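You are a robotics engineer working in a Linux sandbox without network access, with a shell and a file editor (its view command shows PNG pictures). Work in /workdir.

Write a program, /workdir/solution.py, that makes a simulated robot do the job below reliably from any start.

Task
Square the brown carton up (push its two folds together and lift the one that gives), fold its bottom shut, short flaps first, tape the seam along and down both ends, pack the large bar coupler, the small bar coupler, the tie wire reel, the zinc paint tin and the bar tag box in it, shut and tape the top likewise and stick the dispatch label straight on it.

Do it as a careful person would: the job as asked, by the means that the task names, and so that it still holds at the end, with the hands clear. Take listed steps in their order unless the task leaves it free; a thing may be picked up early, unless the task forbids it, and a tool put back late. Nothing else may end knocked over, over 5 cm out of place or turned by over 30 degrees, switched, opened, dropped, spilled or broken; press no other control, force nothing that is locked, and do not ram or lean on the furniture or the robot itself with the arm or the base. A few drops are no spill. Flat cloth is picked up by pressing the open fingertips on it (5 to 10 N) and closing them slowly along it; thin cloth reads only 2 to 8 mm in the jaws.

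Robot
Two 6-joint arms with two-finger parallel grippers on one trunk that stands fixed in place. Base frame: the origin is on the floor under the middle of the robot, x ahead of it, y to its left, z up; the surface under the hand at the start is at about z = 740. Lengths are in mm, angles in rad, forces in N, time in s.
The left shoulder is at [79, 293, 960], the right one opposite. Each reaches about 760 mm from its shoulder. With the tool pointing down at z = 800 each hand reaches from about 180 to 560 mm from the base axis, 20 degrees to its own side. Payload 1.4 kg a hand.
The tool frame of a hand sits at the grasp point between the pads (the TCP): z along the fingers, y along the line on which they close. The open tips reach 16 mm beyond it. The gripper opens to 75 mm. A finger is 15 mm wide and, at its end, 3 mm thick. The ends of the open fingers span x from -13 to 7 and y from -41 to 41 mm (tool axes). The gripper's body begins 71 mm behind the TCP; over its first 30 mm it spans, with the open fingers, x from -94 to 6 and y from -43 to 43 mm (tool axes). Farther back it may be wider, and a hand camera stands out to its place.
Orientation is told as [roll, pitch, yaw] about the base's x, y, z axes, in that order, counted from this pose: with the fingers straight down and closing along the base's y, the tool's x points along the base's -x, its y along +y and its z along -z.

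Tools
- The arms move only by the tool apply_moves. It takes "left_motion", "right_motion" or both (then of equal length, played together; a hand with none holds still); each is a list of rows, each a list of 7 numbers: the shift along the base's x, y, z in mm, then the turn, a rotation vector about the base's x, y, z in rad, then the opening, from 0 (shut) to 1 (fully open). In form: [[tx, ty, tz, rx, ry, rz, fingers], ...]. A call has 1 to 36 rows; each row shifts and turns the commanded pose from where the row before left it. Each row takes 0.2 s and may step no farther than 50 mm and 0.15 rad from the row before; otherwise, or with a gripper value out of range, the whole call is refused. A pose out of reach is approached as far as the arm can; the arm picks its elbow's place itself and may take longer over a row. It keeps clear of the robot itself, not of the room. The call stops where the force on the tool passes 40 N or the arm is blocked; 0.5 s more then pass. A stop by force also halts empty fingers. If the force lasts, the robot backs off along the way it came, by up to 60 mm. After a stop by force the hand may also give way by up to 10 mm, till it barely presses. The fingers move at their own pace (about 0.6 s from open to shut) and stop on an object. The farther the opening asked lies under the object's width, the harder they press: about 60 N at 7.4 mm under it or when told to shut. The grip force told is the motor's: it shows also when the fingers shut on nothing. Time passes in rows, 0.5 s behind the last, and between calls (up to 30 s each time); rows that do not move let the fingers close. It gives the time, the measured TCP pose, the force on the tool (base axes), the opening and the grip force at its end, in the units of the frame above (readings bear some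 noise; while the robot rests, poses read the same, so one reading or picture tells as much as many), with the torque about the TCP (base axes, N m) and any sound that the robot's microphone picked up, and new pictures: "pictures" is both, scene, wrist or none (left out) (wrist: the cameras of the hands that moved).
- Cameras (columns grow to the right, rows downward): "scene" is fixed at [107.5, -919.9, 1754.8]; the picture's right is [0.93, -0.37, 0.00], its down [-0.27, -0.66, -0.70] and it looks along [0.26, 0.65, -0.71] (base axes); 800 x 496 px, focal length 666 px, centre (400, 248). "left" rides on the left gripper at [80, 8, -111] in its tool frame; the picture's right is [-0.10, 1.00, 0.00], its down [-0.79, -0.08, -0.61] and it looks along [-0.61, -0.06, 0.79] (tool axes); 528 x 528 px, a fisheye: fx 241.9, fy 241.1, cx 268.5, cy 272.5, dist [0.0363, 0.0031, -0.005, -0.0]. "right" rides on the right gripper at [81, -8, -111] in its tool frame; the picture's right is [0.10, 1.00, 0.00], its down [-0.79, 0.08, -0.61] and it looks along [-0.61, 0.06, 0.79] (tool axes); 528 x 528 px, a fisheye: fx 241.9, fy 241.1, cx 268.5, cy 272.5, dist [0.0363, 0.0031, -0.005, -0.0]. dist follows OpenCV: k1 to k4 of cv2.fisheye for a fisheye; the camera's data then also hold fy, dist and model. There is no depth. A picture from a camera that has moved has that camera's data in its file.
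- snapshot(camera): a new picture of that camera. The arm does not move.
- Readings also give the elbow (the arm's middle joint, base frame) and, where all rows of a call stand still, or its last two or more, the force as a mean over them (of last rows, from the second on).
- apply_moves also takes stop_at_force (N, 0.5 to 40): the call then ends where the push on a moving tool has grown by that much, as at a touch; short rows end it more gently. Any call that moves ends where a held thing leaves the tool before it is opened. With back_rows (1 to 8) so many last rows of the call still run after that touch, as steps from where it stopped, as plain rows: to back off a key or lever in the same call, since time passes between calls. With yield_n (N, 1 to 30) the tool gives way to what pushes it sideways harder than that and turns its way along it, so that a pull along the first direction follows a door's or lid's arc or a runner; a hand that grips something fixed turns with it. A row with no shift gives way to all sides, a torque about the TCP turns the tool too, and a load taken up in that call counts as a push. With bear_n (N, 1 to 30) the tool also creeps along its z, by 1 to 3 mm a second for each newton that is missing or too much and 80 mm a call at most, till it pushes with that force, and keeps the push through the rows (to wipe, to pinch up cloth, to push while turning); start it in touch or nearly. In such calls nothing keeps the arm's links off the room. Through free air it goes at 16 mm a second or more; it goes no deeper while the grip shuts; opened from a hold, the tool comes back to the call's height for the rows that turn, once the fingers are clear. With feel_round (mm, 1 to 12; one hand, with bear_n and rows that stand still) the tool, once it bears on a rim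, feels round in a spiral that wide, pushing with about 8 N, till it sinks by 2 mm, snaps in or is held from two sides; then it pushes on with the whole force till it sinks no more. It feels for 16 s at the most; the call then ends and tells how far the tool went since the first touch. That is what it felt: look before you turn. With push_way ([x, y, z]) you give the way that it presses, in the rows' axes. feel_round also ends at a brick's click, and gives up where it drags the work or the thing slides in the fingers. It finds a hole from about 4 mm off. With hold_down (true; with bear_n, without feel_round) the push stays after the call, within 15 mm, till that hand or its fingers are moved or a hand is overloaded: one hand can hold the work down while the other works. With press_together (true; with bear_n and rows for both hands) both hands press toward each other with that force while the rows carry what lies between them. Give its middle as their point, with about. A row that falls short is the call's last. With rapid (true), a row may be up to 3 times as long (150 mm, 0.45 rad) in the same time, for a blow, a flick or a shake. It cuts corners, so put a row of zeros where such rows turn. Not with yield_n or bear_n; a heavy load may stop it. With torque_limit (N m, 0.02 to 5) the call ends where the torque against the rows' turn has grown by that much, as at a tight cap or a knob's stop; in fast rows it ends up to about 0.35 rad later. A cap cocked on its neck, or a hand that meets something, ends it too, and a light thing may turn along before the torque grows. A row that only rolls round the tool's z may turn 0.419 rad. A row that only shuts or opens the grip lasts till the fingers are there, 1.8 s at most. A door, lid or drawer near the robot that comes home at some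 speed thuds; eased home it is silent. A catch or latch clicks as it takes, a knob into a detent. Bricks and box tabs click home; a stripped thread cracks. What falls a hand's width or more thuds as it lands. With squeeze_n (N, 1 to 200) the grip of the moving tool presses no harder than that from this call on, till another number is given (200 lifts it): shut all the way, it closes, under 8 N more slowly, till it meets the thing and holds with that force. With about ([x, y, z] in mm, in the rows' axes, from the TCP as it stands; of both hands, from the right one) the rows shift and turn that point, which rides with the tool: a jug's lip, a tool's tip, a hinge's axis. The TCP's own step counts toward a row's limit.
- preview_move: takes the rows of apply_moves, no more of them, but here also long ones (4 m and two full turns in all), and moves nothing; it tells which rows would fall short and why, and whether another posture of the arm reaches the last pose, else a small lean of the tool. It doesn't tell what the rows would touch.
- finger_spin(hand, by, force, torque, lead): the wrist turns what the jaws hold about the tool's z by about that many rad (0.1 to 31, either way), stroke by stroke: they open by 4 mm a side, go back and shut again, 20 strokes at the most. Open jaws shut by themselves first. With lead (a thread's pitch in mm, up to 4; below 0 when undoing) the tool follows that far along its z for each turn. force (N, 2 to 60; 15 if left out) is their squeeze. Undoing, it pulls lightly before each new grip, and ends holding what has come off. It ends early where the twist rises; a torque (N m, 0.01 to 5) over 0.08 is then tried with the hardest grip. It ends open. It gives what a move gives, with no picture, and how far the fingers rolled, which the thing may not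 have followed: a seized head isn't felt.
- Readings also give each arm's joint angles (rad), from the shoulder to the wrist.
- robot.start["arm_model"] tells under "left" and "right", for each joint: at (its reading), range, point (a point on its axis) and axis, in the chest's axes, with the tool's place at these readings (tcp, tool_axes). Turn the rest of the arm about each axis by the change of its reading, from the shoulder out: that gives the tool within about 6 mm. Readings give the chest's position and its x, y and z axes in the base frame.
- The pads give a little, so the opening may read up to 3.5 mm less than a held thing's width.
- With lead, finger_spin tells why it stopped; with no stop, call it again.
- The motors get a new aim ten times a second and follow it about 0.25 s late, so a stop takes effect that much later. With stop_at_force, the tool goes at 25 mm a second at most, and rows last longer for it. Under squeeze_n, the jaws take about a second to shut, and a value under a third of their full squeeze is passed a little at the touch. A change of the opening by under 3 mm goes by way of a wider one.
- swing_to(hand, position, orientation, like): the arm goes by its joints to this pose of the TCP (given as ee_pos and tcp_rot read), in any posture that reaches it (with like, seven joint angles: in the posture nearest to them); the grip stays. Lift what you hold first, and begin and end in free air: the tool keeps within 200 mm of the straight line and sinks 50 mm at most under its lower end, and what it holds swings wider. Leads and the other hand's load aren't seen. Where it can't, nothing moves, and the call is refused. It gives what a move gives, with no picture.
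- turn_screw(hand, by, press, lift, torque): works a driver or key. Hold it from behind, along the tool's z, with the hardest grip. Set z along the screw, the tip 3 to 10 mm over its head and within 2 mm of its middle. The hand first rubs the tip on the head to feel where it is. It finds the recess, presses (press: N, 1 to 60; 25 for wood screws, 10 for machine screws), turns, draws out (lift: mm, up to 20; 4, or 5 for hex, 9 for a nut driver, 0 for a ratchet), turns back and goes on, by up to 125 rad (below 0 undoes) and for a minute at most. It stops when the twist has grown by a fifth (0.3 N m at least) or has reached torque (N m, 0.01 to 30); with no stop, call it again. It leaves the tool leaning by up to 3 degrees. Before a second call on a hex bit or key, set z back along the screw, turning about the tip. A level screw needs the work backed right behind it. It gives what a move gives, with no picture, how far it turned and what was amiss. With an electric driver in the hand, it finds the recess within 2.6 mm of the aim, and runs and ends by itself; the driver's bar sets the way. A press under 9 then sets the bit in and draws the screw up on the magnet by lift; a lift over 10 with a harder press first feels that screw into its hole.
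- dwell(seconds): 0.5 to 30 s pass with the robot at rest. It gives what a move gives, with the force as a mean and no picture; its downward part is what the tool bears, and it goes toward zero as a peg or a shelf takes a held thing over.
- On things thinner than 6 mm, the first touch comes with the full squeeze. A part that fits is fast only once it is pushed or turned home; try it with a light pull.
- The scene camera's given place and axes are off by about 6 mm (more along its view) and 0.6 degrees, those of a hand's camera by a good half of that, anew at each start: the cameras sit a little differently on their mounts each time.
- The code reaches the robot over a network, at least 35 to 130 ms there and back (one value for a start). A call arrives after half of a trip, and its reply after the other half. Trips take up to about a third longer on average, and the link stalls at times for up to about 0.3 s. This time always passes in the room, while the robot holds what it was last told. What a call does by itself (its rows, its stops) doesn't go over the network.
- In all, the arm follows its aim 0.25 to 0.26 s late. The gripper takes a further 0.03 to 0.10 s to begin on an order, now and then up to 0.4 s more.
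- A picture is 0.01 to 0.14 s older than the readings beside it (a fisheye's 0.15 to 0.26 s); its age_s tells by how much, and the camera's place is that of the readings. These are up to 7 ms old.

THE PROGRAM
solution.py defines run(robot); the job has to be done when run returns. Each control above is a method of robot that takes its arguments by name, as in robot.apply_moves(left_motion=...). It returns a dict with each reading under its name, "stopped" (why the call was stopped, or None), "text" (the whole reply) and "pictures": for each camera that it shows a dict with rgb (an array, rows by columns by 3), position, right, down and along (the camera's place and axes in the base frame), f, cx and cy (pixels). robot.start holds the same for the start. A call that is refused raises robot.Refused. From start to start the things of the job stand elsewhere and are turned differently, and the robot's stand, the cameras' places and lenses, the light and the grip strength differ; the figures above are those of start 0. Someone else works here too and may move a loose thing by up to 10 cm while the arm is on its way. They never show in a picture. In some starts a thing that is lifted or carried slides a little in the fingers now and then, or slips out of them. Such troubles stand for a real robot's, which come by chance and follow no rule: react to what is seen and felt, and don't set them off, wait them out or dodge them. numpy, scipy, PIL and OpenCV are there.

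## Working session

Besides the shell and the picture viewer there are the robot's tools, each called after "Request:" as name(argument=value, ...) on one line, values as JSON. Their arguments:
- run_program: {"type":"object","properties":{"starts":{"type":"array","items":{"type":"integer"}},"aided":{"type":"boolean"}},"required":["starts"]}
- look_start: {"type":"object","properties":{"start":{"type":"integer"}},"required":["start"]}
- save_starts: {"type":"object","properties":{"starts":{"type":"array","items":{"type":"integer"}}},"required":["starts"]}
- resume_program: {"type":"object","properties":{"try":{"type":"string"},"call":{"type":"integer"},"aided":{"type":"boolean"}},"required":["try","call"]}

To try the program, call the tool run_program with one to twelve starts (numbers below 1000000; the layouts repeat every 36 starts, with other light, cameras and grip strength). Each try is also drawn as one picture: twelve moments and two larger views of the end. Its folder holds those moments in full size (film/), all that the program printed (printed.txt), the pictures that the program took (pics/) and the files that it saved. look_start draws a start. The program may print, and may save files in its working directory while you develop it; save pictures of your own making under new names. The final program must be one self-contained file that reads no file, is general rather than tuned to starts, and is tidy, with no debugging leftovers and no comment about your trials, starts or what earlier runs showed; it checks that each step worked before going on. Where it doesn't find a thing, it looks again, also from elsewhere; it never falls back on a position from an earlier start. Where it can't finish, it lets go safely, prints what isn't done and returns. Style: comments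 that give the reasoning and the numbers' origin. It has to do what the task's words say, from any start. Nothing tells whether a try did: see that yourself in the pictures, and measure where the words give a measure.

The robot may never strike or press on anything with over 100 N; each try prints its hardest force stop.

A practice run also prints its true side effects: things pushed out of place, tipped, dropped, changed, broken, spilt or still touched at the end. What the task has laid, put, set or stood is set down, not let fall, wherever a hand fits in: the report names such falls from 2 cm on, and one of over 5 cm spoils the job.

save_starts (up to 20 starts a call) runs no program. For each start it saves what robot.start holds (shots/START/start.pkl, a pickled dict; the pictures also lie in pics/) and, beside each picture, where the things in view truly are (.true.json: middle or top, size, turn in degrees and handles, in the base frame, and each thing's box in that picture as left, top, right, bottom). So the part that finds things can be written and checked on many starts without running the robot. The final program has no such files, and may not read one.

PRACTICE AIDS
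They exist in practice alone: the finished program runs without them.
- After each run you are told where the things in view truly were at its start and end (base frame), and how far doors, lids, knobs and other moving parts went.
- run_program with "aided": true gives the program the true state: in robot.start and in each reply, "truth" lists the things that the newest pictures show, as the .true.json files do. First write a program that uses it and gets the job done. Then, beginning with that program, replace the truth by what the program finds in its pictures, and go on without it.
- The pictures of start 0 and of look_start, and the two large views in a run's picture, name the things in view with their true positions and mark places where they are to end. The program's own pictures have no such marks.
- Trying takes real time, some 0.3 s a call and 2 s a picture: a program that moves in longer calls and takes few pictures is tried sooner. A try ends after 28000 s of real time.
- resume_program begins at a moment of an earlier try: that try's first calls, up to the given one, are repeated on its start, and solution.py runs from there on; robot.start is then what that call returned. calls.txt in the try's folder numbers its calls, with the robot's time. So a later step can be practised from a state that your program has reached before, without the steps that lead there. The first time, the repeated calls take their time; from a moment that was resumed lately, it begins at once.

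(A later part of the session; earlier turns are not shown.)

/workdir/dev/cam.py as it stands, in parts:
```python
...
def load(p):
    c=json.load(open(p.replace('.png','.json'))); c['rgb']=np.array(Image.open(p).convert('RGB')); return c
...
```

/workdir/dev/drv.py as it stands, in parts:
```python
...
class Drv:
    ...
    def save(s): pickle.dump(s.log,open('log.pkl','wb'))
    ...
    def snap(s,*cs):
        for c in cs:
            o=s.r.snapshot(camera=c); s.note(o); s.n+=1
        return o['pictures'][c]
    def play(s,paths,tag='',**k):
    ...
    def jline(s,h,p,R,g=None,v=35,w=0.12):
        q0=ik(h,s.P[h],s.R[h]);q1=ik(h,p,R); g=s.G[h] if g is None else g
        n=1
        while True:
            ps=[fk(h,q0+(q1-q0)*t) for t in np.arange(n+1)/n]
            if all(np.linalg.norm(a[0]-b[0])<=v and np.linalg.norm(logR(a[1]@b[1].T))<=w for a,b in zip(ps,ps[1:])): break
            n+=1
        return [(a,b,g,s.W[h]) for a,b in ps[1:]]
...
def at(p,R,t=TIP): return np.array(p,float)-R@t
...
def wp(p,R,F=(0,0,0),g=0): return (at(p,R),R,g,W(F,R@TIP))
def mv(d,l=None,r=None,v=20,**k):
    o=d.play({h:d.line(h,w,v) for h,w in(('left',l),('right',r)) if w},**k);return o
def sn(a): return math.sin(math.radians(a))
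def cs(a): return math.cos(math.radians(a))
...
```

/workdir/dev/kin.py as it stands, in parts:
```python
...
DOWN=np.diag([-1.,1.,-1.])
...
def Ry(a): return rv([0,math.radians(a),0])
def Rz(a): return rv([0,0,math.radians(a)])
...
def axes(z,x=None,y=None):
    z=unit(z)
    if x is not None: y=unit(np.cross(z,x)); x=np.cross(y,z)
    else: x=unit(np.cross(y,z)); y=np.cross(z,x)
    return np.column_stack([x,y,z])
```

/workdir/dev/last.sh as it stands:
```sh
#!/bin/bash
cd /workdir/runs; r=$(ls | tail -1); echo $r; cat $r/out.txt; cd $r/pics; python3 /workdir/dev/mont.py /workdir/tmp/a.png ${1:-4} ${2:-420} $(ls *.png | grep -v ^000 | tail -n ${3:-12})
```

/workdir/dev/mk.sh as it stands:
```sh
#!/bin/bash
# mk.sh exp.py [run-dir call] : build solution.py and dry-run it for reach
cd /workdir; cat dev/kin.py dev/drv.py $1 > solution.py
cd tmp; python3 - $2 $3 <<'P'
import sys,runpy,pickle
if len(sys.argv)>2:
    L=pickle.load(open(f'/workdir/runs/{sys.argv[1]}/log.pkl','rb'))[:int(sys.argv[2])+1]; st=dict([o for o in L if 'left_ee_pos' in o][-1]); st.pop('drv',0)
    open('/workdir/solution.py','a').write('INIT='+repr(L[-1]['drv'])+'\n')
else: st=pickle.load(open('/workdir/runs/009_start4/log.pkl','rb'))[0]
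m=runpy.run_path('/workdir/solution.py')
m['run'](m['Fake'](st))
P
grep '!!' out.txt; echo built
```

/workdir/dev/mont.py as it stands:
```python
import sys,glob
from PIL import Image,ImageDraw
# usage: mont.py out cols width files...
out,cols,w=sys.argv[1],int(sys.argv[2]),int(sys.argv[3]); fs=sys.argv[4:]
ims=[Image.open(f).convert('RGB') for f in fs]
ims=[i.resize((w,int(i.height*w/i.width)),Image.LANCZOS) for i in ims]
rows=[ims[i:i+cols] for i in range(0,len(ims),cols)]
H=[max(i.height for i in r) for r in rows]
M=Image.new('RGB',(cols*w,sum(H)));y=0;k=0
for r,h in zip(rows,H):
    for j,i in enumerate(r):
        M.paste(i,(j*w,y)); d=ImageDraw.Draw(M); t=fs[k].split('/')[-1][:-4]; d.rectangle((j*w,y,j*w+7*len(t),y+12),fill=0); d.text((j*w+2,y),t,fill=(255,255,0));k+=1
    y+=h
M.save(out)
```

View /workdir/start0/pics/000_scene.png

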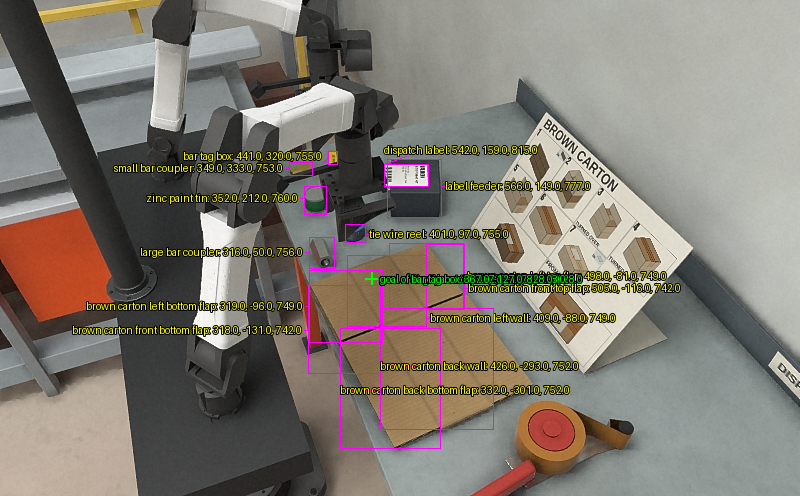

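```bash
cd /workdir; ls tmp; ls runs; ls runs/046_start4 runs/046_start4/pics; cat runs/046_start4/out.txt; cat dev/p22.py; python3 -c "
import pickle
L=pickle.load(open('tmp/lay.pkl','rb'))
for n,t in L[4].items(): print(t)
"
```

```text
a.png
b.png
cal.pkl
k.py
lay.pkl
log.pkl
m0.png
m1.png
m2.png
out.txt
003_start4
004_start4
005_start4
006_start11
006_start34
006_start4
006_start5
007_start4
008_start4
009_start4
010_start4
011_start4
012_start4
013_start4
014_start4
015_start4
016_start4
017_start4
018_start4
019_start4
020_start4
021_start4
022_start4
023_start4
024_start4
025_start4
026_start4
027_start4
028_start4
029_start4
030_start4
031_start4
032_start4
033_start4
034_start4
035_start4
036_start4
037_start4
038_start4
039_start4
040_start4
041_start4
042_start4
043_start4
044_start4
045_start4
046_start4
runs/046_start4:
calls.txt
film
film.png
log.pkl
out.txt
pics
printed.txt
solution.py

runs/046_start4/pics:
177_scene.json
177_scene.png
183_scene.json
183_scene.png
185_scene.json
185_scene.png
187_scene.json
187_scene.png
190_scene.json
190_scene.png
191_left.json
191_left.png
195_scene.json
195_scene.png
196_left.json
196_left.png
198_scene.json
198_scene.png
200_scene.json
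200_scene.png
203_scene.json
203_scene.png
204_left.json
204_left.png
139  r tip 519,-395,1032 e 0,1,-4 0,0,1 F 1,-2,-4 gap 21.9
     roller -1,-143,-63 T [-0.03, -0.02, 0.05] lF 0,-1,7
140  r tip 516,-382,1081 e 0,1,-2 1,0,0 F 0,-3,-5 gap 21.9
     roller -1,-129,-13 T [-0.4, -0.07, -0.02] lF -1,0,8
141  r tip 509,-321,1123 e 2,2,0 1,0,1 F 1,0,-2 gap 21.9
     roller 2,-107,13 T [0.14, 0.03, 0.03] lF 1,-2,6
142  r tip 484,-185,1124 e -2,2,-3 1,1,1 F -0,-2,-3 gap 21.9
     roller -3,15,10 T [0.19, -0.03, 0.04] lF 1,-2,6
      carton [371.0, -178.0, 876.0] -81.0 90 bbf=90 fbf=91 lbf=96 rbf=96 btf=1 ftf=1 ltf=0 rtf=-0? bw=90.8 lw=89.2 rw=87.7?
      []
   ** None {'heard': 'rip'}
144  l tip 455,-77,950 e 0,0,-4 1,0,0 F 2,-2,0 gap 41.1
      carton [370.0, -178.0, 876.0] -81.0 90 bbf=90 fbf=90 lbf=96 rbf=96 btf=0? ftf=1? ltf=0 rtf=-0? bw=90.7 lw=89.3 rw=87.7?
146  l tip 510,-59,928 e -1,-1,-1 1,-0,0 F -4,2,6
      carton [370.0, -178.0, 876.0] -81.0 90 bbf=90 fbf=90 lbf=96 rbf=96? btf=0 ftf=1? ltf=0 rtf=-0? bw=90.7 lw=89.3 rw=87.7?
[[ 0.2  1.  -0.1]
 [ 0.5 -0.2 -0.8]
 [-0.8  0.1 -0.5]]
   ** None {'the left forearm leant on something, up to 5 N': '', 'heard': 'rip'}
   ** None {'right hand out of reach, approached as far as the arm can': 'row 8 (row 8: the arm would meet the other arm; short by 6.0 mm and 0.0 rad)', 'the left forearm leant on something, up to 9 N': ''}
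149  r tip 454,6,1074 e 15,-97,37 14,-3,-9 F -2,-10,-0 gap 21.9
     roller -13,40,13 T [0.47, -0.15, 0.17] lF 0,1,1
      carton [370.0, -178.0, 876.0] -81.0 90 bbf=88 fbf=89 lbf=96 rbf=96? btf=0 ftf=1? ltf=0 rtf=-0? bw=90.8 lw=89.2 rw=87.7?
      []
   ** None {'right hand out of reach, approached as far as the arm can': 'row 1 (row 1: the arm would meet the other arm; short by 3.0 mm and 0.017 rad)', 'the left forearm leant on something, up to 9 N': ''}
   ** None {'the left forearm leant on something, up to 9 N': ''}
153  r tip 454,6,1073 e 18,-121,55 14,-4,-9 F -2,-8,3 gap 21.9
     roller -13,40,12 T [0.25, -0.08, 0.09] lF -1,1,0
   ** None {'the left forearm leant on something, up to 11 N': ''}
154  r tip 452,33,1015 e 16,-95,50 -3,-3,-3 F -0,0,6 gap 22.2
     roller -4,32,-1 T [-1.3, -0.01, -0.19] lF 0,2,1
      carton [371.0, -180.0, 876.0] -81.0 90 bbf=90 fbf=91 lbf=96 rbf=96? btf=0 ftf=1? ltf=0 rtf=-0? bw=90.9 lw=89.1 rw=87.7?
      []
   ** None {'heard': 'rip'}
157  r tip 460,-24,1078 e 16,-98,52 -3,-5,-3 F -0,-1,8 gap 22.5
     roller 6,25,-0 T [-1.4, 0.05, -0.02] lF 0,1,-0
      carton [370.0, -181.0, 876.0] -81.0 90 bbf=90 fbf=91 lbf=96 rbf=96? btf=0 ftf=1? ltf=0 rtf=-0? bw=90.9 lw=89.1 rw=87.7?
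      []
   ** None {'right hand out of reach, approached as far as the arm can': 'row 7 (row 7: the arm would meet the other arm; short by 6.0 mm and 0.0 rad)', 'heard': 'rip'}
159  r tip 450,34,1095 e 16,-106,59 5,-5,1 F -1,-2,7 gap 22.5
     roller 18,103,3 T [-1.0, -0.02, -0.04] lF 2,1,1
      carton [370.0, -180.0, 876.0] -81.0 90 bbf=90 fbf=91 lbf=96 rbf=96? btf=0 ftf=1? ltf=0 rtf=-0? bw=90.9 lw=89.1 rw=87.7?
      []
   ** None {'right hand out of reach, approached as far as the arm can': 'row 1 (row 1: the arm would meet the other arm; short by 20.0 mm and 0.017 rad)'}
162  r tip 450,23,1101 e -76,466,-56 -37,-14,-1 F -2,-1,6 gap 22.5
     roller 22,99,4 T [-0.97, 0.14, -0.24] lF -1,1,0
      carton [370.0, -180.0, 876.0] -81.0 90 bbf=90 fbf=91 lbf=96 rbf=96? btf=0 ftf=1? ltf=0 rtf=-0? bw=90.9 lw=89.1 rw=87.7?
      []
N=Ry(-90)@DOWN
ROL=np.array([185,34,-7.]); COM=np.array([62,-15,0.])
C0=np.array([459,-167.5,929]);Y=Rz(9)
def gp(y,z,psi,fy=0,fz=0,x=0):
    R=Y@Rx(psi-90)@N
    return (C0+Y@[x,y,z]-R@ROL,R,0,W([0,0,4.0],R@COM)+W(Y@[0,fy,fz],R@ROL))
def G(d,*w,v=8,pic=True):
    o=d.play({'right':d.line('right',list(w),v)});need(d,lambda:not o['stopped'])
    p,R=d.pose('right'); print('     roller',I(Y.T@(p+R@ROL-C0)),'T',d.o['right_ft_torque'],'lF',I(d.o['left_wrist_force']))
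    if pic: lw(d); print('     ',[(t['name'],t['centre'],t.get('size')) for t in d.log[-1].get('truth',[]) if 'tape' in t['name'] and 'gun' not in t['name']])
def exp(d):
    G(d,gp(-30,70,60),v=10);d.snap('right')
    G(d,gp(-120,100,50),v=10);d.snap('right')
    G(d,gp(-230,60,70),v=10);d.snap('right')
    G(d,gp(-300,-20,70),v=10);d.snap('right')
{'name': 'brown carton', 'centre': [460.0, -145.0, 742.0], 'size': [240.0, 101.0, 4.0], 'yaw': -90.0, 'tilt': 0, 'foot_top_z': [740.0, 743.0], 'box': [74, 218, 173, 272]}
{'name': 'large bar coupler', 'centre': [297.0, 89.0, 756.0], 'size': [37.0, 60.0, 32.0], 'yaw': -177.0, 'tilt': 0, 'foot_top_z': [740.0, 772.0], 'box': [174, 116, 232, 156]}
{'name': 'brown carton inside', 'top': [415.0, -145.0, 828.0], 'size': [228.0, 158.0], 'yaw': -90.0}
{'name': 'small bar coupler', 'centre': [340.0, 220.0, 753.0], 'size': [30.0, 50.0, 26.0], 'yaw': -120.0, 'tilt': 0, 'foot_top_z': [740.0, 766.0], 'box': [290, 137, 330, 182]}
{'name': 'tie wire reel', 'centre': [488.0, 22.0, 755.0], 'size': [56.0, 56.0, 30.0], 'yaw': 95.0, 'tilt': 0, 'foot_top_z': [740.0, 770.0], 'box': [170, 242, 202, 277]}
{'name': 'zinc paint tin', 'centre': [362.0, 138.0, 760.0], 'size': [52.0, 52.0, 40.0], 'yaw': 86.0, 'tilt': 0, 'foot_top_z': [740.0, 780.0], 'box': [224, 158, 267, 204]}
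{'name': 'bar tag box', 'centre': [444.0, 137.0, 755.0], 'size': [75.0, 45.0, 30.0], 'yaw': 88.0, 'tilt': 0, 'foot_top_z': [740.0, 770.0], 'box': [225, 215, 280, 252]}
{'name': 'dispatch label', 'centre': [605.0, 70.0, 815.0], 'size': [76.0, 114.0, 0.0], 'yaw': -90.0, 'tilt': 0, 'foot_top_z': [814.0, 816.0], 'box': [215, 311, 250, 355]}
{'name': 'brown carton left bottom flap', 'centre': [370.0, -110.0, 749.0], 'handles': [[335.0, -137.0, 750.0]], 'moves': 'turns', 'axis': [0.0, -1.0, 0.03], 'pivot': [413.0, -110.0, 749.0], 'now': 0.0, 'shut_open': [90.0, 0.0], 'box': [55, 169, 156, 239]}
{'name': 'brown carton front bottom flap', 'centre': [366.0, -145.0, 742.0], 'handles': [[331.0, -106.0, 742.0]], 'moves': 'turns', 'axis': [0.0, 1.0, 0.0], 'pivot': [409.0, -145.0, 742.0], 'now': 0.0, 'shut_open': [90.0, 0.0], 'box': [37, 165, 156, 237]}
{'name': 'brown carton left wall', 'centre': [460.0, -110.0, 749.0], 'moves': 'turns', 'axis': [-1.0, 0.0, 0.0], 'pivot': [460.0, -195.0, 750.0], 'now': 2.0, 'shut_open': [90.0, 0.0], 'box': [76, 221, 170, 277]}
{'name': 'label feeder', 'centre': [631.0, 70.0, 777.0], 'size': [120.0, 118.0, 75.0], 'yaw': -90.0, 'tilt': 0, 'foot_top_z': [740.0, 815.0], 'box': [215, 296, 265, 362]}
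{'name': 'brown carton back bottom flap', 'centre': [366.0, -315.0, 752.0], 'handles': [[331.0, -354.0, 752.0]], 'moves': 'turns', 'axis': [0.0, -1.0, 0.0], 'pivot': [409.0, -315.0, 752.0], 'now': 0.0, 'shut_open': [90.0, 0.0], 'box': [-2, 188, 80, 250]}
{'name': 'brown carton left top flap', 'centre': [550.0, -110.0, 749.0], 'handles': [[585.0, -110.0, 749.0]], 'moves': 'turns', 'axis': [0.0, 1.0, -0.03], 'pivot': [507.0, -110.0, 749.0], 'now': 0.0, 'shut_open': [90.0, 0.0], 'box': [99, 270, 174, 310]}
{'name': 'brown carton back wall', 'centre': [460.0, -315.0, 752.0], 'moves': 'turns', 'axis': [-1.0, 0.0, 0.0], 'pivot': [460.0, -435.0, 750.0], 'now': 178.0, 'shut_open': [90.0, 0.0], 'box': [15, 232, 100, 284]}
{'name': 'brown carton front top flap', 'centre': [554.0, -145.0, 742.0], 'handles': [[589.0, -145.0, 742.0]], 'moves': 'turns', 'axis': [0.0, -1.0, 0.0], 'pivot': [511.0, -145.0, 742.0], 'now': 0.0, 'shut_open': [90.0, 0.0], 'box': [98, 270, 175, 308]}
```

```bash
cd /workdir; python3 - <<'P'
import sys; sys.path.insert(0,'dev')
import cv2,numpy as np
from PIL import Image
im=np.array(Image.open('shots/0/pics/000_scene.png').convert('RGB'))
src=np.float32([[545,110],[692,245],[590,375],[473,225]]); dst=np.float32([[0,0],[1000,0],[1000,760],[0,760]])
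M=cv2.getPerspectiveTransform(src,dst)
o=cv2.warpPerspective(im,M,(1000,760),flags=cv2.INTER_CUBIC)
Image.fromarray(o).save('tmp/a.png')
P
ls shots/0/pics; ls runs/006_start4/pics | head -20; cat runs/042_start4/calls.txt | tail -30
```

```text
000_left.json
000_left.png
000_left.true.json
000_right.json
000_right.png
000_right.true.json
000_scene.json
000_scene.png
000_scene.true.json
000_left.json
000_left.png
000_right.json
000_right.png
000_scene.json
000_scene.png
001_scene.json
001_scene.png
003_right.json
003_right.png
005_right.json
005_right.png
006_right.json
006_right.png
008_right.json
008_right.png
010_right.json
010_right.png
011_right.json
011_right.png
109 131.2 s snapshot
110 135.2 s apply_moves
111 135.3 s snapshot
112 139.5 s apply_moves
113 139.6 s snapshot
114 142.3 s apply_moves
115 142.4 s snapshot
116 144.9 s apply_moves
117 145.0 s snapshot
118 146.6 s apply_moves
119 146.7 s snapshot
120 148.4 s apply_moves
121 148.5 s snapshot
122 152.4 s apply_moves
123 152.5 s snapshot
124 156.2 s apply_moves
125 156.3 s snapshot
126 159.3 s apply_moves
127 159.4 s snapshot
128 159.5 s snapshot
129 160.5 s apply_moves
130 167.6 s apply_moves
131 169.7 s apply_moves
132 171.2 s apply_moves
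133 172.8 s dwell
134 175.2 s apply_moves
135 183.2 s apply_moves
136 184.2 s apply_moves
137 184.3 s snapshot
138 184.5 s snapshot
```

View /workdir/runs/046_start4/film.png

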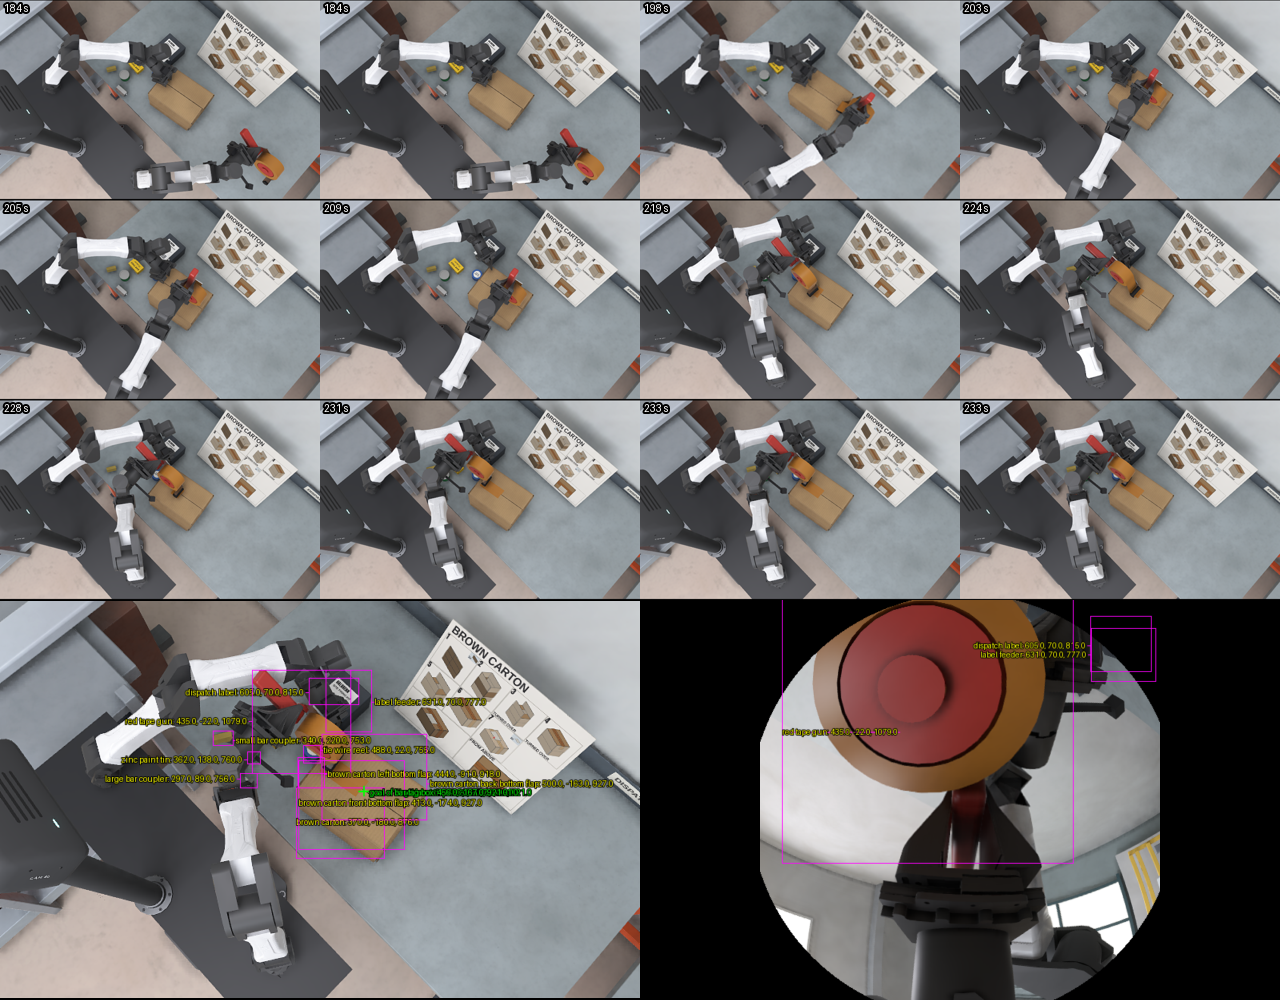

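```bash
cd /workdir; cat > dev/p23.py <<'E'
def lab(d,*c):
    d.snap(*c); t=d.T.get('dispatch label',{}); print('    label',{k:v for k,v in t.items() if k not in('name','box')})
def exp(d):
    R=axes([cs(14),0,-sn(14)],x=[0,1,0])
    RR=Rz(55)@Ry(-35)@DOWN
    d.play({'left':d.jline('left',at([500,70,900],R),R,.3),'right':d.jline('right',at([520,-90,800],RR),RR,1)});lab(d,'left','right')
    mv(d,[wp([525,70,817],R,g=.3)]);lab(d,'left','right')
    mv(d,[wp([566,70,816],R,g=.3)],v=8);lab(d,'left','right')
    mv(d,[wp([566,70,816],R,g=0)]*5);lab(d,'left','right');print(d.o['left_finger_gap'],d.o['left_finger_force'])
    mv(d,[wp([545,70,822],R)],v=4);lab(d,'left','right')
    mv(d,[wp([500,70,835],R)],v=5);lab(d,'left','right')
    mv(d,[wp([460,70,860],R)],v=5);lab(d,'left','right')
    mv(d,[wp([520,70,920],R)],v=10);lab(d,'left','right','scene')
E
bash dev/mk.sh dev/p23.py
```

```text
built
```

Request:
run_program(starts=[4], aided=true)

```text
start 4: the program ran to its end; ended at 22 s after 25 calls; force stops 0; side effects: wk label is still touched; picture: runs/047_start4/film.png
truly, at the start (base frame, mm): brown carton middle [460.0, -145.0, 742.0], turned -90.0 degrees; large bar coupler middle [297.0, 89.0, 756.0], turned -177.0 degrees; brown carton inside top [415.0, -145.0, 828.0], turned -90.0 degrees; small bar coupler middle [340.0, 220.0, 753.0], turned -120.0 degrees; tie wire reel middle [488.0, 22.0, 755.0], turned 95.0 degrees; zinc paint tin middle [362.0, 138.0, 760.0], turned 86.0 degrees; bar tag box middle [444.0, 137.0, 755.0], turned 88.0 degrees; dispatch label middle [605.0, 70.0, 815.0], turned -90.0 degrees; brown carton left bottom flap middle [370.0, -110.0, 749.0], turned to 0.0 degrees (shut 90.0, open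 0.0); brown carton front bottom flap middle [366.0, -145.0, 742.0], turned to 0.0 degrees (shut 90.0, open 0.0); brown carton left wall middle [460.0, -110.0, 749.0], turned to 2.0 degrees (shut 90.0, open 0.0); label feeder middle [631.0, 70.0, 777.0], turned -90.0 degrees; brown carton back bottom flap middle [366.0, -315.0, 752.0], turned to 0.0 degrees (shut 90.0, open 0.0); brown carton left top flap middle [550.0, -110.0, 749.0], turned to 0.0 degrees (shut 90.0, open 0.0); brown carton back wall middle [460.0, -315.0, 752.0], turned to 178.0 degrees (shut 90.0, open 0.0); brown carton front top flap middle [554.0, -145.0, 742.0], turned to 0.0 degrees (shut 90.0, open 0.0)
truly, at the end (base frame, mm): brown carton middle [460.0, -145.0, 742.0], turned -90.0 degrees; large bar coupler middle [297.0, 89.0, 756.0], turned -177.0 degrees; brown carton inside top [415.0, -145.0, 828.0], turned -90.0 degrees; small bar coupler middle [340.0, 220.0, 753.0], turned -120.0 degrees; tie wire reel middle [488.0, 22.0, 755.0], turned 95.0 degrees; zinc paint tin middle [362.0, 138.0, 760.0], turned 86.0 degrees; bar tag box middle [444.0, 137.0, 755.0], turned 88.0 degrees; dispatch label middle [553.0, 71.0, 899.0], turned -90.0 degrees; brown carton left top flap middle [550.0, -110.0, 749.0], turned to 0.0 degrees (shut 90.0, open 0.0); brown carton left wall middle [460.0, -110.0, 749.0], turned to 2.0 degrees (shut 90.0, open 0.0); brown carton front top flap middle [554.0, -145.0, 742.0], turned to 0.0 degrees (shut 90.0, open 0.0); brown carton left bottom flap middle [370.0, -110.0, 749.0], turned to 0.0 degrees (shut 90.0, open 0.0); brown carton front bottom flap middle [366.0, -145.0, 742.0], turned to 0.0 degrees (shut 90.0, open 0.0); label feeder middle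 [631.0, 70.0, 777.0], turned -90.0 degrees; brown carton back top flap middle [554.0, -315.0, 752.0], turned to 0.0 degrees (shut 90.0, open 0.0); brown carton back wall middle [460.0, -315.0, 752.0], turned to 178.0 degrees (shut 90.0, open 0.0)
truly, parts that move: brown carton left bottom flap turns from 90 (shut) to 0 (open) degrees: 0 at the start, 0 to 0 on the way, 0 at the end; brown carton front bottom flap turns from 90 (shut) to 0 (open) degrees: 0 at the start, 0 to 0 on the way, 0 at the end; brown carton left wall turns from 90 (shut) to 0 (open) degrees: 2 at the start, 2 to 2 on the way, 2 at the end; brown carton back bottom flap turns from 90 (shut) to 0 (open) degrees: 0 at the start, 0 to 0 on the way, 0 at the end; brown carton left top flap turns from 90 (shut) to 0 (open) degrees: 0 at the start, 0 to 0 on the way, 0 at the end; brown carton back wall turns from 90 (shut) to 0 (open) degrees: 178 at the start, 178 to 178 on the way, 178 at the end; brown carton front top flap turns from 90 (shut) to 0 (open) degrees: 0 at the start, 0 to 0 on the way, 0 at the end; brown carton back top flap turns from 90 (shut) to 0 (open) degrees: 0 at the start, 0 to 0 on the way, 0 at the end
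```

```bash
cd /workdir; bash dev/last.sh 6 330 17
```

```text
047_start4
1  l tip 502,70,901 e 2,-0,1 -0,0,-0 F -1,0,1 gap 22.5
1  r tip 521,-89,801 e 1,1,1 0,-0,-0 F 0,0,1
    label {'centre': [605.0, 70.0, 815.0], 'size': [76.0, 114.0, 0.0], 'yaw': -90.0, 'tilt': 0, 'foot_top_z': [814.0, 816.0]}
4  l tip 525,72,818 e 0,2,1 -0,0,0 F -0,0,1 gap 22.5
    label {'centre': [605.0, 70.0, 815.0], 'size': [76.0, 114.0, 0.0], 'yaw': -90.0, 'tilt': 0, 'foot_top_z': [814.0, 816.0]}
7  l tip 566,69,819 e -0,-1,3 -0,-0,0 F -1,0,1 gap 22.5
    label {'centre': [605.0, 70.0, 816.0], 'size': [76.0, 114.0, 0.0], 'yaw': -90.0, 'tilt': 0, 'foot_top_z': [815.0, 817.0]}
10  l tip 566,69,817 e -0,-1,1 -0,0,0 F -1,1,1 gap 0.3
    label {'centre': [606.0, 70.0, 821.0], 'size': [76.0, 114.0, 0.0], 'yaw': -90.0, 'tilt': 1, 'foot_top_z': [815.0, 826.0]}
0.3 50.9
13  l tip 547,70,819 e 2,0,-3 0,0,-0 F 1,-0,-1 gap 0.3
    label {'centre': [588.0, 73.0, 821.0], 'size': [76.0, 114.0, 0.0], 'yaw': -90.0, 'tilt': 2, 'foot_top_z': [815.0, 827.0]}
16  l tip 501,70,830 e 1,-0,-5 1,0,-0 F 1,-1,-0 gap 0.3
    label {'centre': [542.0, 72.0, 826.0], 'size': [76.0, 114.0, 0.0], 'yaw': -90.0, 'tilt': 12, 'foot_top_z': [815.0, 838.0]}
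19  l tip 462,69,858 e 2,-1,-2 0,0,-0 F 0,-0,-1 gap 0.3
    label {'centre': [497.0, 71.0, 840.0], 'size': [76.0, 114.0, 0.0], 'yaw': -90.0, 'tilt': 29, 'foot_top_z': [816.0, 865.0]}
22  l tip 519,72,916 e -1,1,-4 0,0,0 F 0,0,-0 gap 0.3
    label {'centre': [553.0, 71.0, 899.0], 'size': [76.0, 114.0, 0.0], 'yaw': -90.0, 'tilt': 30, 'foot_top_z': [873.0, 924.0]}
```

View /workdir/tmp/a.png

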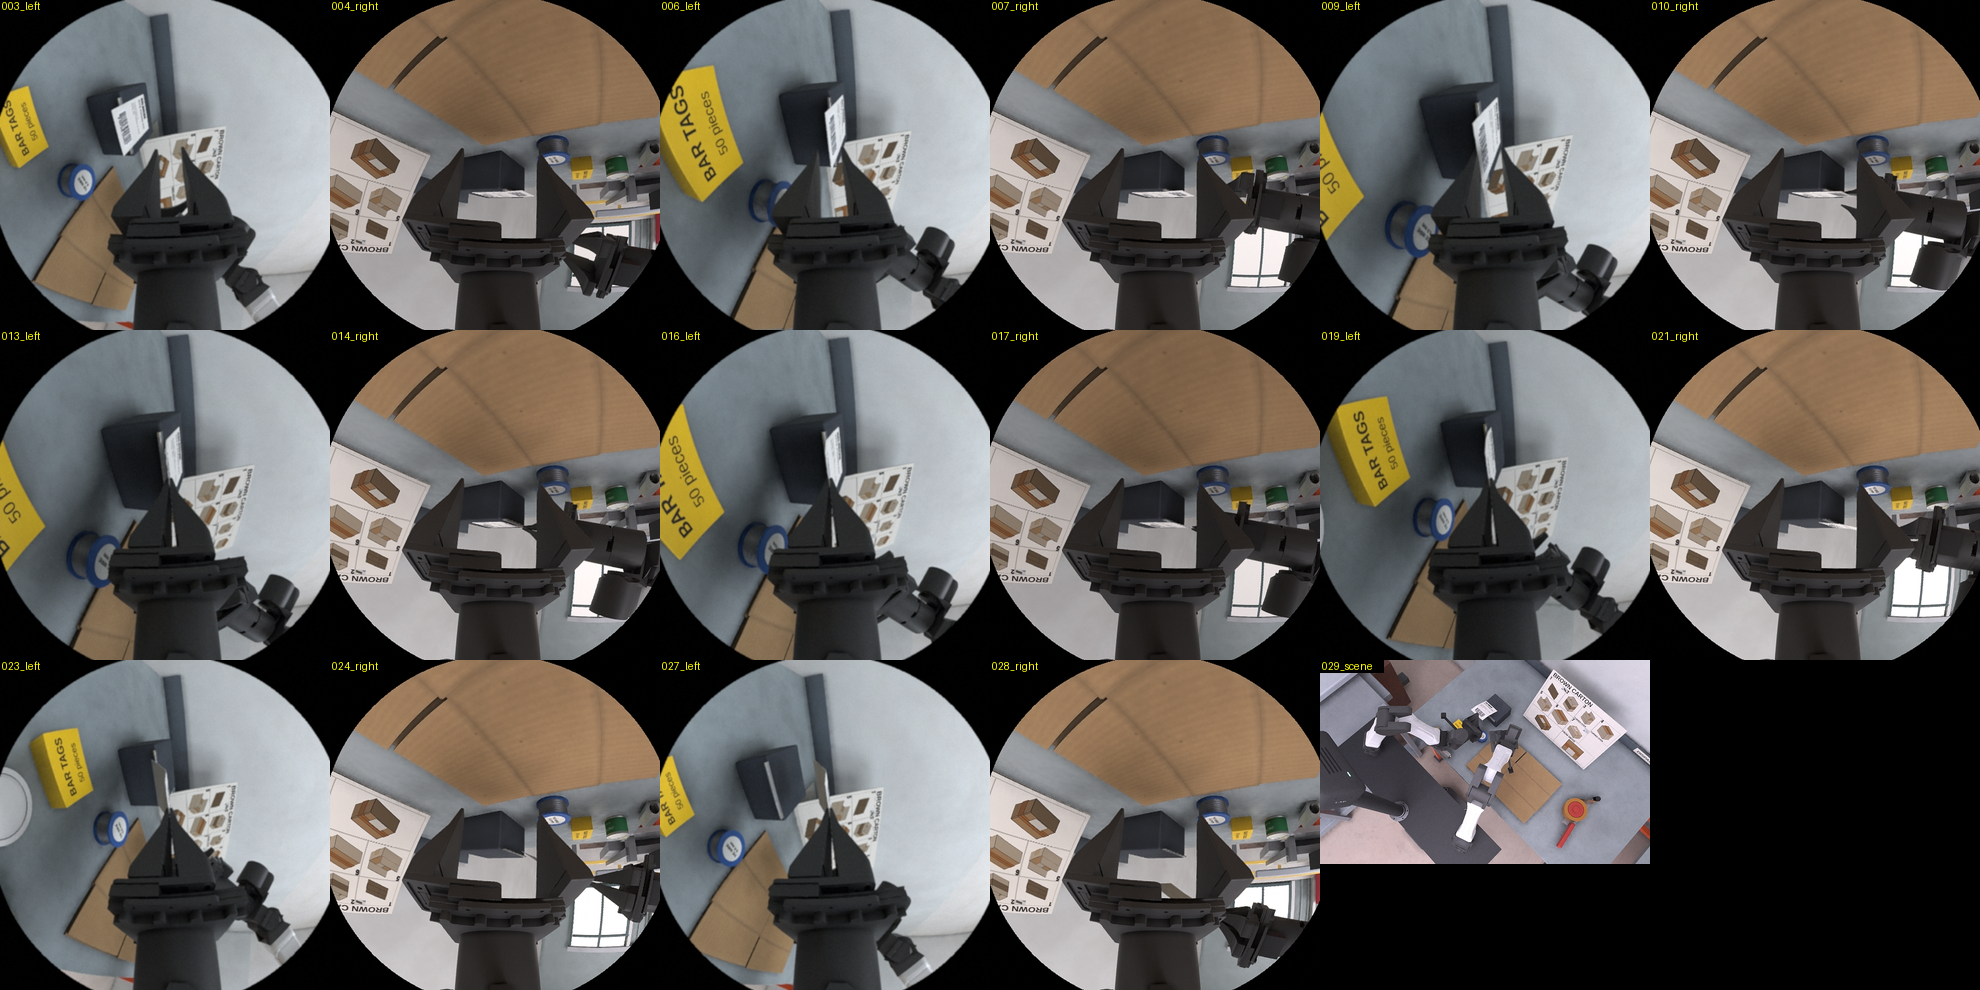

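```bash
cd /workdir; cat > dev/p24.py <<'E'
def lab(d,*c):
    d.snap(*c); t=d.T.get('dispatch label',{}); print('    label',{k:v for k,v in t.items() if k not in('name','box','size')})
def exp(d):
    R=axes([0,-cs(35),-sn(35)],x=[1,0,0])
    RR=Rz(45)@Ry(-25)@DOWN
    d.play({'right':d.jline('right',at([420,-330,790],RR),RR,0)})
    d.play({'left':d.jline('left',at([460,-140,880],R),R,0)});lab(d,'left','right')
    mv(d,[wp([460,-140,830],R)],v=8);lab(d,'left')
    mv(d,[wp([460,-125,800],R)],v=5);lab(d,'left')
    mv(d,[wp([460,-110,775],R)],v=5);lab(d,'left')
    mv(d,[wp([460,-105,760],R)],v=5);lab(d,'left','right')
    mv(d,[wp([460,-95,760],R)],v=5);lab(d,'left')
    mv(d,None,[wp([460,-170,790],RR),wp([460,-170,756],RR),wp([460,-170,752],RR,(0,0,-4))],v=10);lab(d,'left')
    mv(d,[wp([460,-95,765],R,g=.2)]*3);lab(d,'left')
    mv(d,[wp([460,-60,780],R,g=.2)],v=5);lab(d,'left')
    mv(d,[wp([460,-40,820],R,g=.2)],v=8);lab(d,'left')
    mv(d,None,[wp([460,-170,790],RR)],v=10);lab(d,'left')
    mv(d,None,[wp([460,-95,790],RR),wp([460,-95,756],RR),wp([460,-95,750],RR,(0,0,-4))],v=10);lab(d,'left')
    mv(d,None,[wp([460,-95,790],RR),wp([420,-230,830],RR)],v=10);lab(d,'left','right')
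E
bash dev/mk.sh dev/p24.py 047_start4 25
```

```text
!! margin  left -0.12142543743714374 [ 0.7  0.7  1.6  0.1  0.9 -2.2]
!! margin  left -0.12142543743714374 [ 0.7  0.8  1.7 -0.1  0.9 -2.2]
!! margin  left -0.14635376068832162 [ 0.7  0.9  1.7 -0.1  0.9 -2.2]
!! margin  left -0.17312449948482644 [ 0.6  0.9  1.8 -0.2  0.8 -2.2]
!! margin  left -0.1824863596668962 [ 0.6  0.9  1.8 -0.2  0.8 -2.2]
!! margin  left -0.20190679805474288 [ 0.6  0.9  1.8 -0.3  0.8 -2.3]
!! margin  left -0.20190679805474288 [ 0.6  0.9  1.8 -0.2  0.8 -2.3]
!! margin  left -0.27793314650368117 [ 0.5  0.8  1.9 -0.2  0.8 -2.3]
!! margin  left -0.32771420514681404 [ 0.5  0.7  1.9 -0.1  0.8 -2.4]
built
```

Request:
resume_program(try="047_start4", call=25, aided=true)

```text
start 4: the program ran to its end; ended at 54 s after 30 calls; force stops 0; side effects: none; picture: runs/048_start4/film.png
truly, at the start (base frame, mm): brown carton middle [460.0, -145.0, 742.0], turned -90.0 degrees; large bar coupler middle [297.0, 89.0, 756.0], turned -177.0 degrees; brown carton inside top [415.0, -145.0, 828.0], turned -90.0 degrees; small bar coupler middle [340.0, 220.0, 753.0], turned -120.0 degrees; tie wire reel middle [488.0, 22.0, 755.0], turned 95.0 degrees; zinc paint tin middle [362.0, 138.0, 760.0], turned 86.0 degrees; bar tag box middle [444.0, 137.0, 755.0], turned 88.0 degrees; dispatch label middle [605.0, 70.0, 815.0], turned -90.0 degrees; brown carton left bottom flap middle [370.0, -110.0, 749.0], turned to 0.0 degrees (shut 90.0, open 0.0); brown carton front bottom flap middle [366.0, -145.0, 742.0], turned to 0.0 degrees (shut 90.0, open 0.0); brown carton left wall middle [460.0, -110.0, 749.0], turned to 2.0 degrees (shut 90.0, open 0.0); label feeder middle [631.0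, 70.0, 777.0], turned -90.0 degrees; brown carton back bottom flap middle [366.0, -315.0, 752.0], turned to 0.0 degrees (shut 90.0, open 0.0); brown carton left top flap middle [550.0, -110.0, 749.0], turned to 0.0 degrees (shut 90.0, open 0.0); brown carton back wall middle [460.0, -315.0, 752.0], turned to 178.0 degrees (shut 90.0, open 0.0); brown carton front top flap middle [554.0, -145.0, 742.0], turned to 0.0 degrees (shut 90.0, open 0.0)
truly, at the end (base frame, mm): brown carton middle [459.0, -145.0, 742.0], turned -90.0 degrees; large bar coupler middle [297.0, 89.0, 756.0], turned -177.0 degrees; brown carton inside top [415.0, -145.0, 828.0], turned -90.0 degrees; small bar coupler middle [340.0, 220.0, 753.0], turned -120.0 degrees; tie wire reel middle [488.0, 22.0, 755.0], turned 95.0 degrees; zinc paint tin middle [362.0, 138.0, 760.0], turned 86.0 degrees; bar tag box middle [444.0, 137.0, 755.0], turned 88.0 degrees; dispatch label middle [460.0, -131.0, 751.0], turned -171.0 degrees; brown carton left wall middle [459.0, -110.0, 749.0], turned to 2.0 degrees (shut 90.0, open 0.0); brown carton left top flap middle [549.0, -110.0, 749.0], turned to 0.0 degrees (shut 90.0, open 0.0); brown carton left bottom flap middle [369.0, -110.0, 749.0], turned to 0.0 degrees (shut 90.0, open 0.0); brown carton front top flap middle [553.0, -145.0, 742.0], turned to 0.0 degrees (shut 90.0, open 0.0); brown carton front bottom flap middle [365.0, -145.0, 742.0], turned to 0.0 degrees (shut 90.0, open 0.0); brown carton back wall middle [460.0, -315.0, 752.0], turned to 178.0 degrees (shut 90.0, open 0.0); brown carton back bottom flap middle [366.0, -315.0, 752.0], turned to 0.0 degrees (shut 90.0, open 0.0); brown carton back top flap middle [554.0, -315.0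, 752.0], turned to 0.0 degrees (shut 90.0, open 0.0)
truly, parts that move: brown carton left bottom flap turns from 90 (shut) to 0 (open) degrees: 0 at the start, 0 to 0 on the way, 0 at the end; brown carton front bottom flap turns from 90 (shut) to 0 (open) degrees: 0 at the start, 0 to 0 on the way, 0 at the end; brown carton left wall turns from 90 (shut) to 0 (open) degrees: 2 at the start, 2 to 2 on the way, 2 at the end; brown carton back bottom flap turns from 90 (shut) to 0 (open) degrees: 0 at the start, 0 to 0 on the way, 0 at the end; brown carton left top flap turns from 90 (shut) to 0 (open) degrees: 0 at the start, 0 to 0 on the way, 0 at the end; brown carton back wall turns from 90 (shut) to 0 (open) degrees: 178 at the start, 178 to 178 on the way, 178 at the end; brown carton front top flap turns from 90 (shut) to 0 (open) degrees: 0 at the start, 0 to 0 on the way, 0 at the end; brown carton back top flap turns from 90 (shut) to 0 (open) degrees: 0 at the start, 0 to 0 on the way, 0 at the end
```

```bash
cd /workdir; bash dev/last.sh 6 330 18
```

```text
048_start4
26  r tip 421,-331,787 e 1,-1,-3 0,-0,0 F -1,-1,-0
!! margin  left -0.12142543743714374 [ 0.7  0.7  1.6  0.1  0.9 -2.2]
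   ** None {'left hand out of reach, approached as far as the arm can': 'row 15 (row 15: joint 6 at its end (1 is at the shoulder); short by 12.0 mm and 0.105 rad)'}
27  l tip 482,-126,874 e 20,14,-5 2,-3,11 F 1,-0,0 gap 0.3
    label {'centre': [487.0, -153.0, 844.0], 'yaw': -169.0, 'tilt': 49, 'foot_top_z': [801.0, 887.0]}
!! margin  left -0.12142543743714374 [ 0.7  0.8  1.7 -0.1  0.9 -2.2]
   ** None {'left hand out of reach, approached as far as the arm can': 'row 2 (row 2: joint 6 at its end (1 is at the shoulder); short by 6.0 mm and 0.035 rad)'}
30  l tip 478,-128,866 e 16,12,36 2,-1,10 F 0,1,-0 gap 0.3
    label {'centre': [482.0, -154.0, 835.0], 'yaw': -169.0, 'tilt': 49, 'foot_top_z': [793.0, 877.0]}
!! margin  left -0.14635376068832118 [ 0.7  0.9  1.7 -0.1  0.9 -2.2]
   ** None {'left hand out of reach, approached as far as the arm can': 'row 3 (row 3: joint 6 at its end (1 is at the shoulder); short by 6.0 mm and 0.017 rad)'}
32  l tip 476,-130,860 e 14,-5,60 1,-2,9 F 0,1,-0 gap 0.3
    label {'centre': [480.0, -157.0, 830.0], 'yaw': -170.0, 'tilt': 48, 'foot_top_z': [788.0, 871.0]}
!! margin  left -0.17312449948482644 [ 0.6  0.9  1.8 -0.2  0.8 -2.2]
   ** None {'left hand out of reach, approached as far as the arm can': 'row 4 (row 4: joint 6 at its end (1 is at the shoulder); short by 6.0 mm and 0.017 rad)'}
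34  l tip 473,-130,845 e 10,-20,70 1,-1,9 F 1,0,-0 gap 0.3
    label {'centre': [475.0, -157.0, 815.0], 'yaw': -171.0, 'tilt': 48, 'foot_top_z': [774.0, 856.0]}
!! margin  left -0.1824863596668962 [ 0.6  0.9  1.8 -0.2  0.8 -2.2]
   ** None {'left hand out of reach, approached as far as the arm can': 'row 4 (row 4: joint 6 at its end (1 is at the shoulder); short by 6.0 mm and 0.017 rad)'}
36  l tip 467,-129,833 e 5,-24,73 0,-0,8 F -0,0,0 gap 0.3
    label {'centre': [469.0, -157.0, 803.0], 'yaw': -172.0, 'tilt': 48, 'foot_top_z': [763.0, 843.0]}
!! margin  left -0.20190679805474288 [ 0.6  0.9  1.8 -0.3  0.8 -2.3]
   ** None {'left hand out of reach, approached as far as the arm can': 'row 3 (row 3: joint 6 at its end (1 is at the shoulder); short by 7.0 mm and 0.017 rad)'}
39  l tip 465,-127,824 e 3,-32,64 -0,0,7 F 2,-1,-1 gap 0.3
    label {'centre': [466.0, -154.0, 794.0], 'yaw': -172.0, 'tilt': 47, 'foot_top_z': [754.0, 834.0]}
41  r tip 464,-169,761 e 4,1,9 1,-1,0 F -0,0,6
    label {'centre': [465.0, -148.0, 791.0], 'yaw': -172.0, 'tilt': 74, 'foot_top_z': [753.0, 830.0]}
!! margin  left -0.20190679805474288 [ 0.6  0.9  1.8 -0.2  0.8 -2.3]
   ** None {'left hand out of reach, approached as far as the arm can': 'row 1 (row 1: joint 6 at its end (1 is at the shoulder); short by 9.0 mm and 0.035 rad)'}
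43  l tip 464,-122,815 e 2,-27,50 -0,1,8 F -0,-0,0 gap 15.3
    label {'centre': [465.0, -151.0, 785.0], 'yaw': -171.0, 'tilt': 48, 'foot_top_z': [751.0, 818.0]}
!! margin  left -0.2779331465036816 [ 0.5  0.8  1.9 -0.2  0.8 -2.3]
   ** None {'left hand out of reach, approached as far as the arm can': 'row 2 (row 2: joint 6 at its end (1 is at the shoulder); short by 6.0 mm and 0.017 rad)'}
45  l tip 463,-120,813 e 2,-60,33 -0,1,8 F -0,0,1 gap 15.3
    label {'centre': [464.0, -150.0, 784.0], 'yaw': -171.0, 'tilt': 46, 'foot_top_z': [751.0, 816.0]}
!! margin  left -0.3277142051468136 [ 0.5  0.7  1.9 -0.1  0.8 -2.4]
   ** None {'left hand out of reach, approached as far as the arm can': 'row 2 (row 2: joint 6 at its end (1 is at the shoulder); short by 8.0 mm and 0.035 rad)'}
47  l tip 461,-113,807 e -1,-73,-13 -0,1,8 F 1,-0,0 gap 15.3
    label {'centre': [464.0, -145.0, 781.0], 'yaw': -171.0, 'tilt': 40, 'foot_top_z': [751.0, 811.0]}
49  r tip 459,-170,788 e -1,0,-2 0,0,0 F 2,0,0
    label {'centre': [463.0, -146.0, 781.0], 'yaw': -171.0, 'tilt': 40, 'foot_top_z': [752.0, 811.0]}
51  r tip 466,-107,752 e 6,-11,2 -1,-1,-2 F -0,-2,5
    label {'centre': [460.0, -131.0, 751.0], 'yaw': -171.0, 'tilt': 2, 'foot_top_z': [749.0, 754.0]}
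53  r tip 420,-230,831 e -0,0,1 -0,-0,-0 F 0,-0,-0
    label {'centre': [460.0, -131.0, 751.0], 'yaw': -171.0, 'tilt': 2, 'foot_top_z': [749.0, 754.0]}
```

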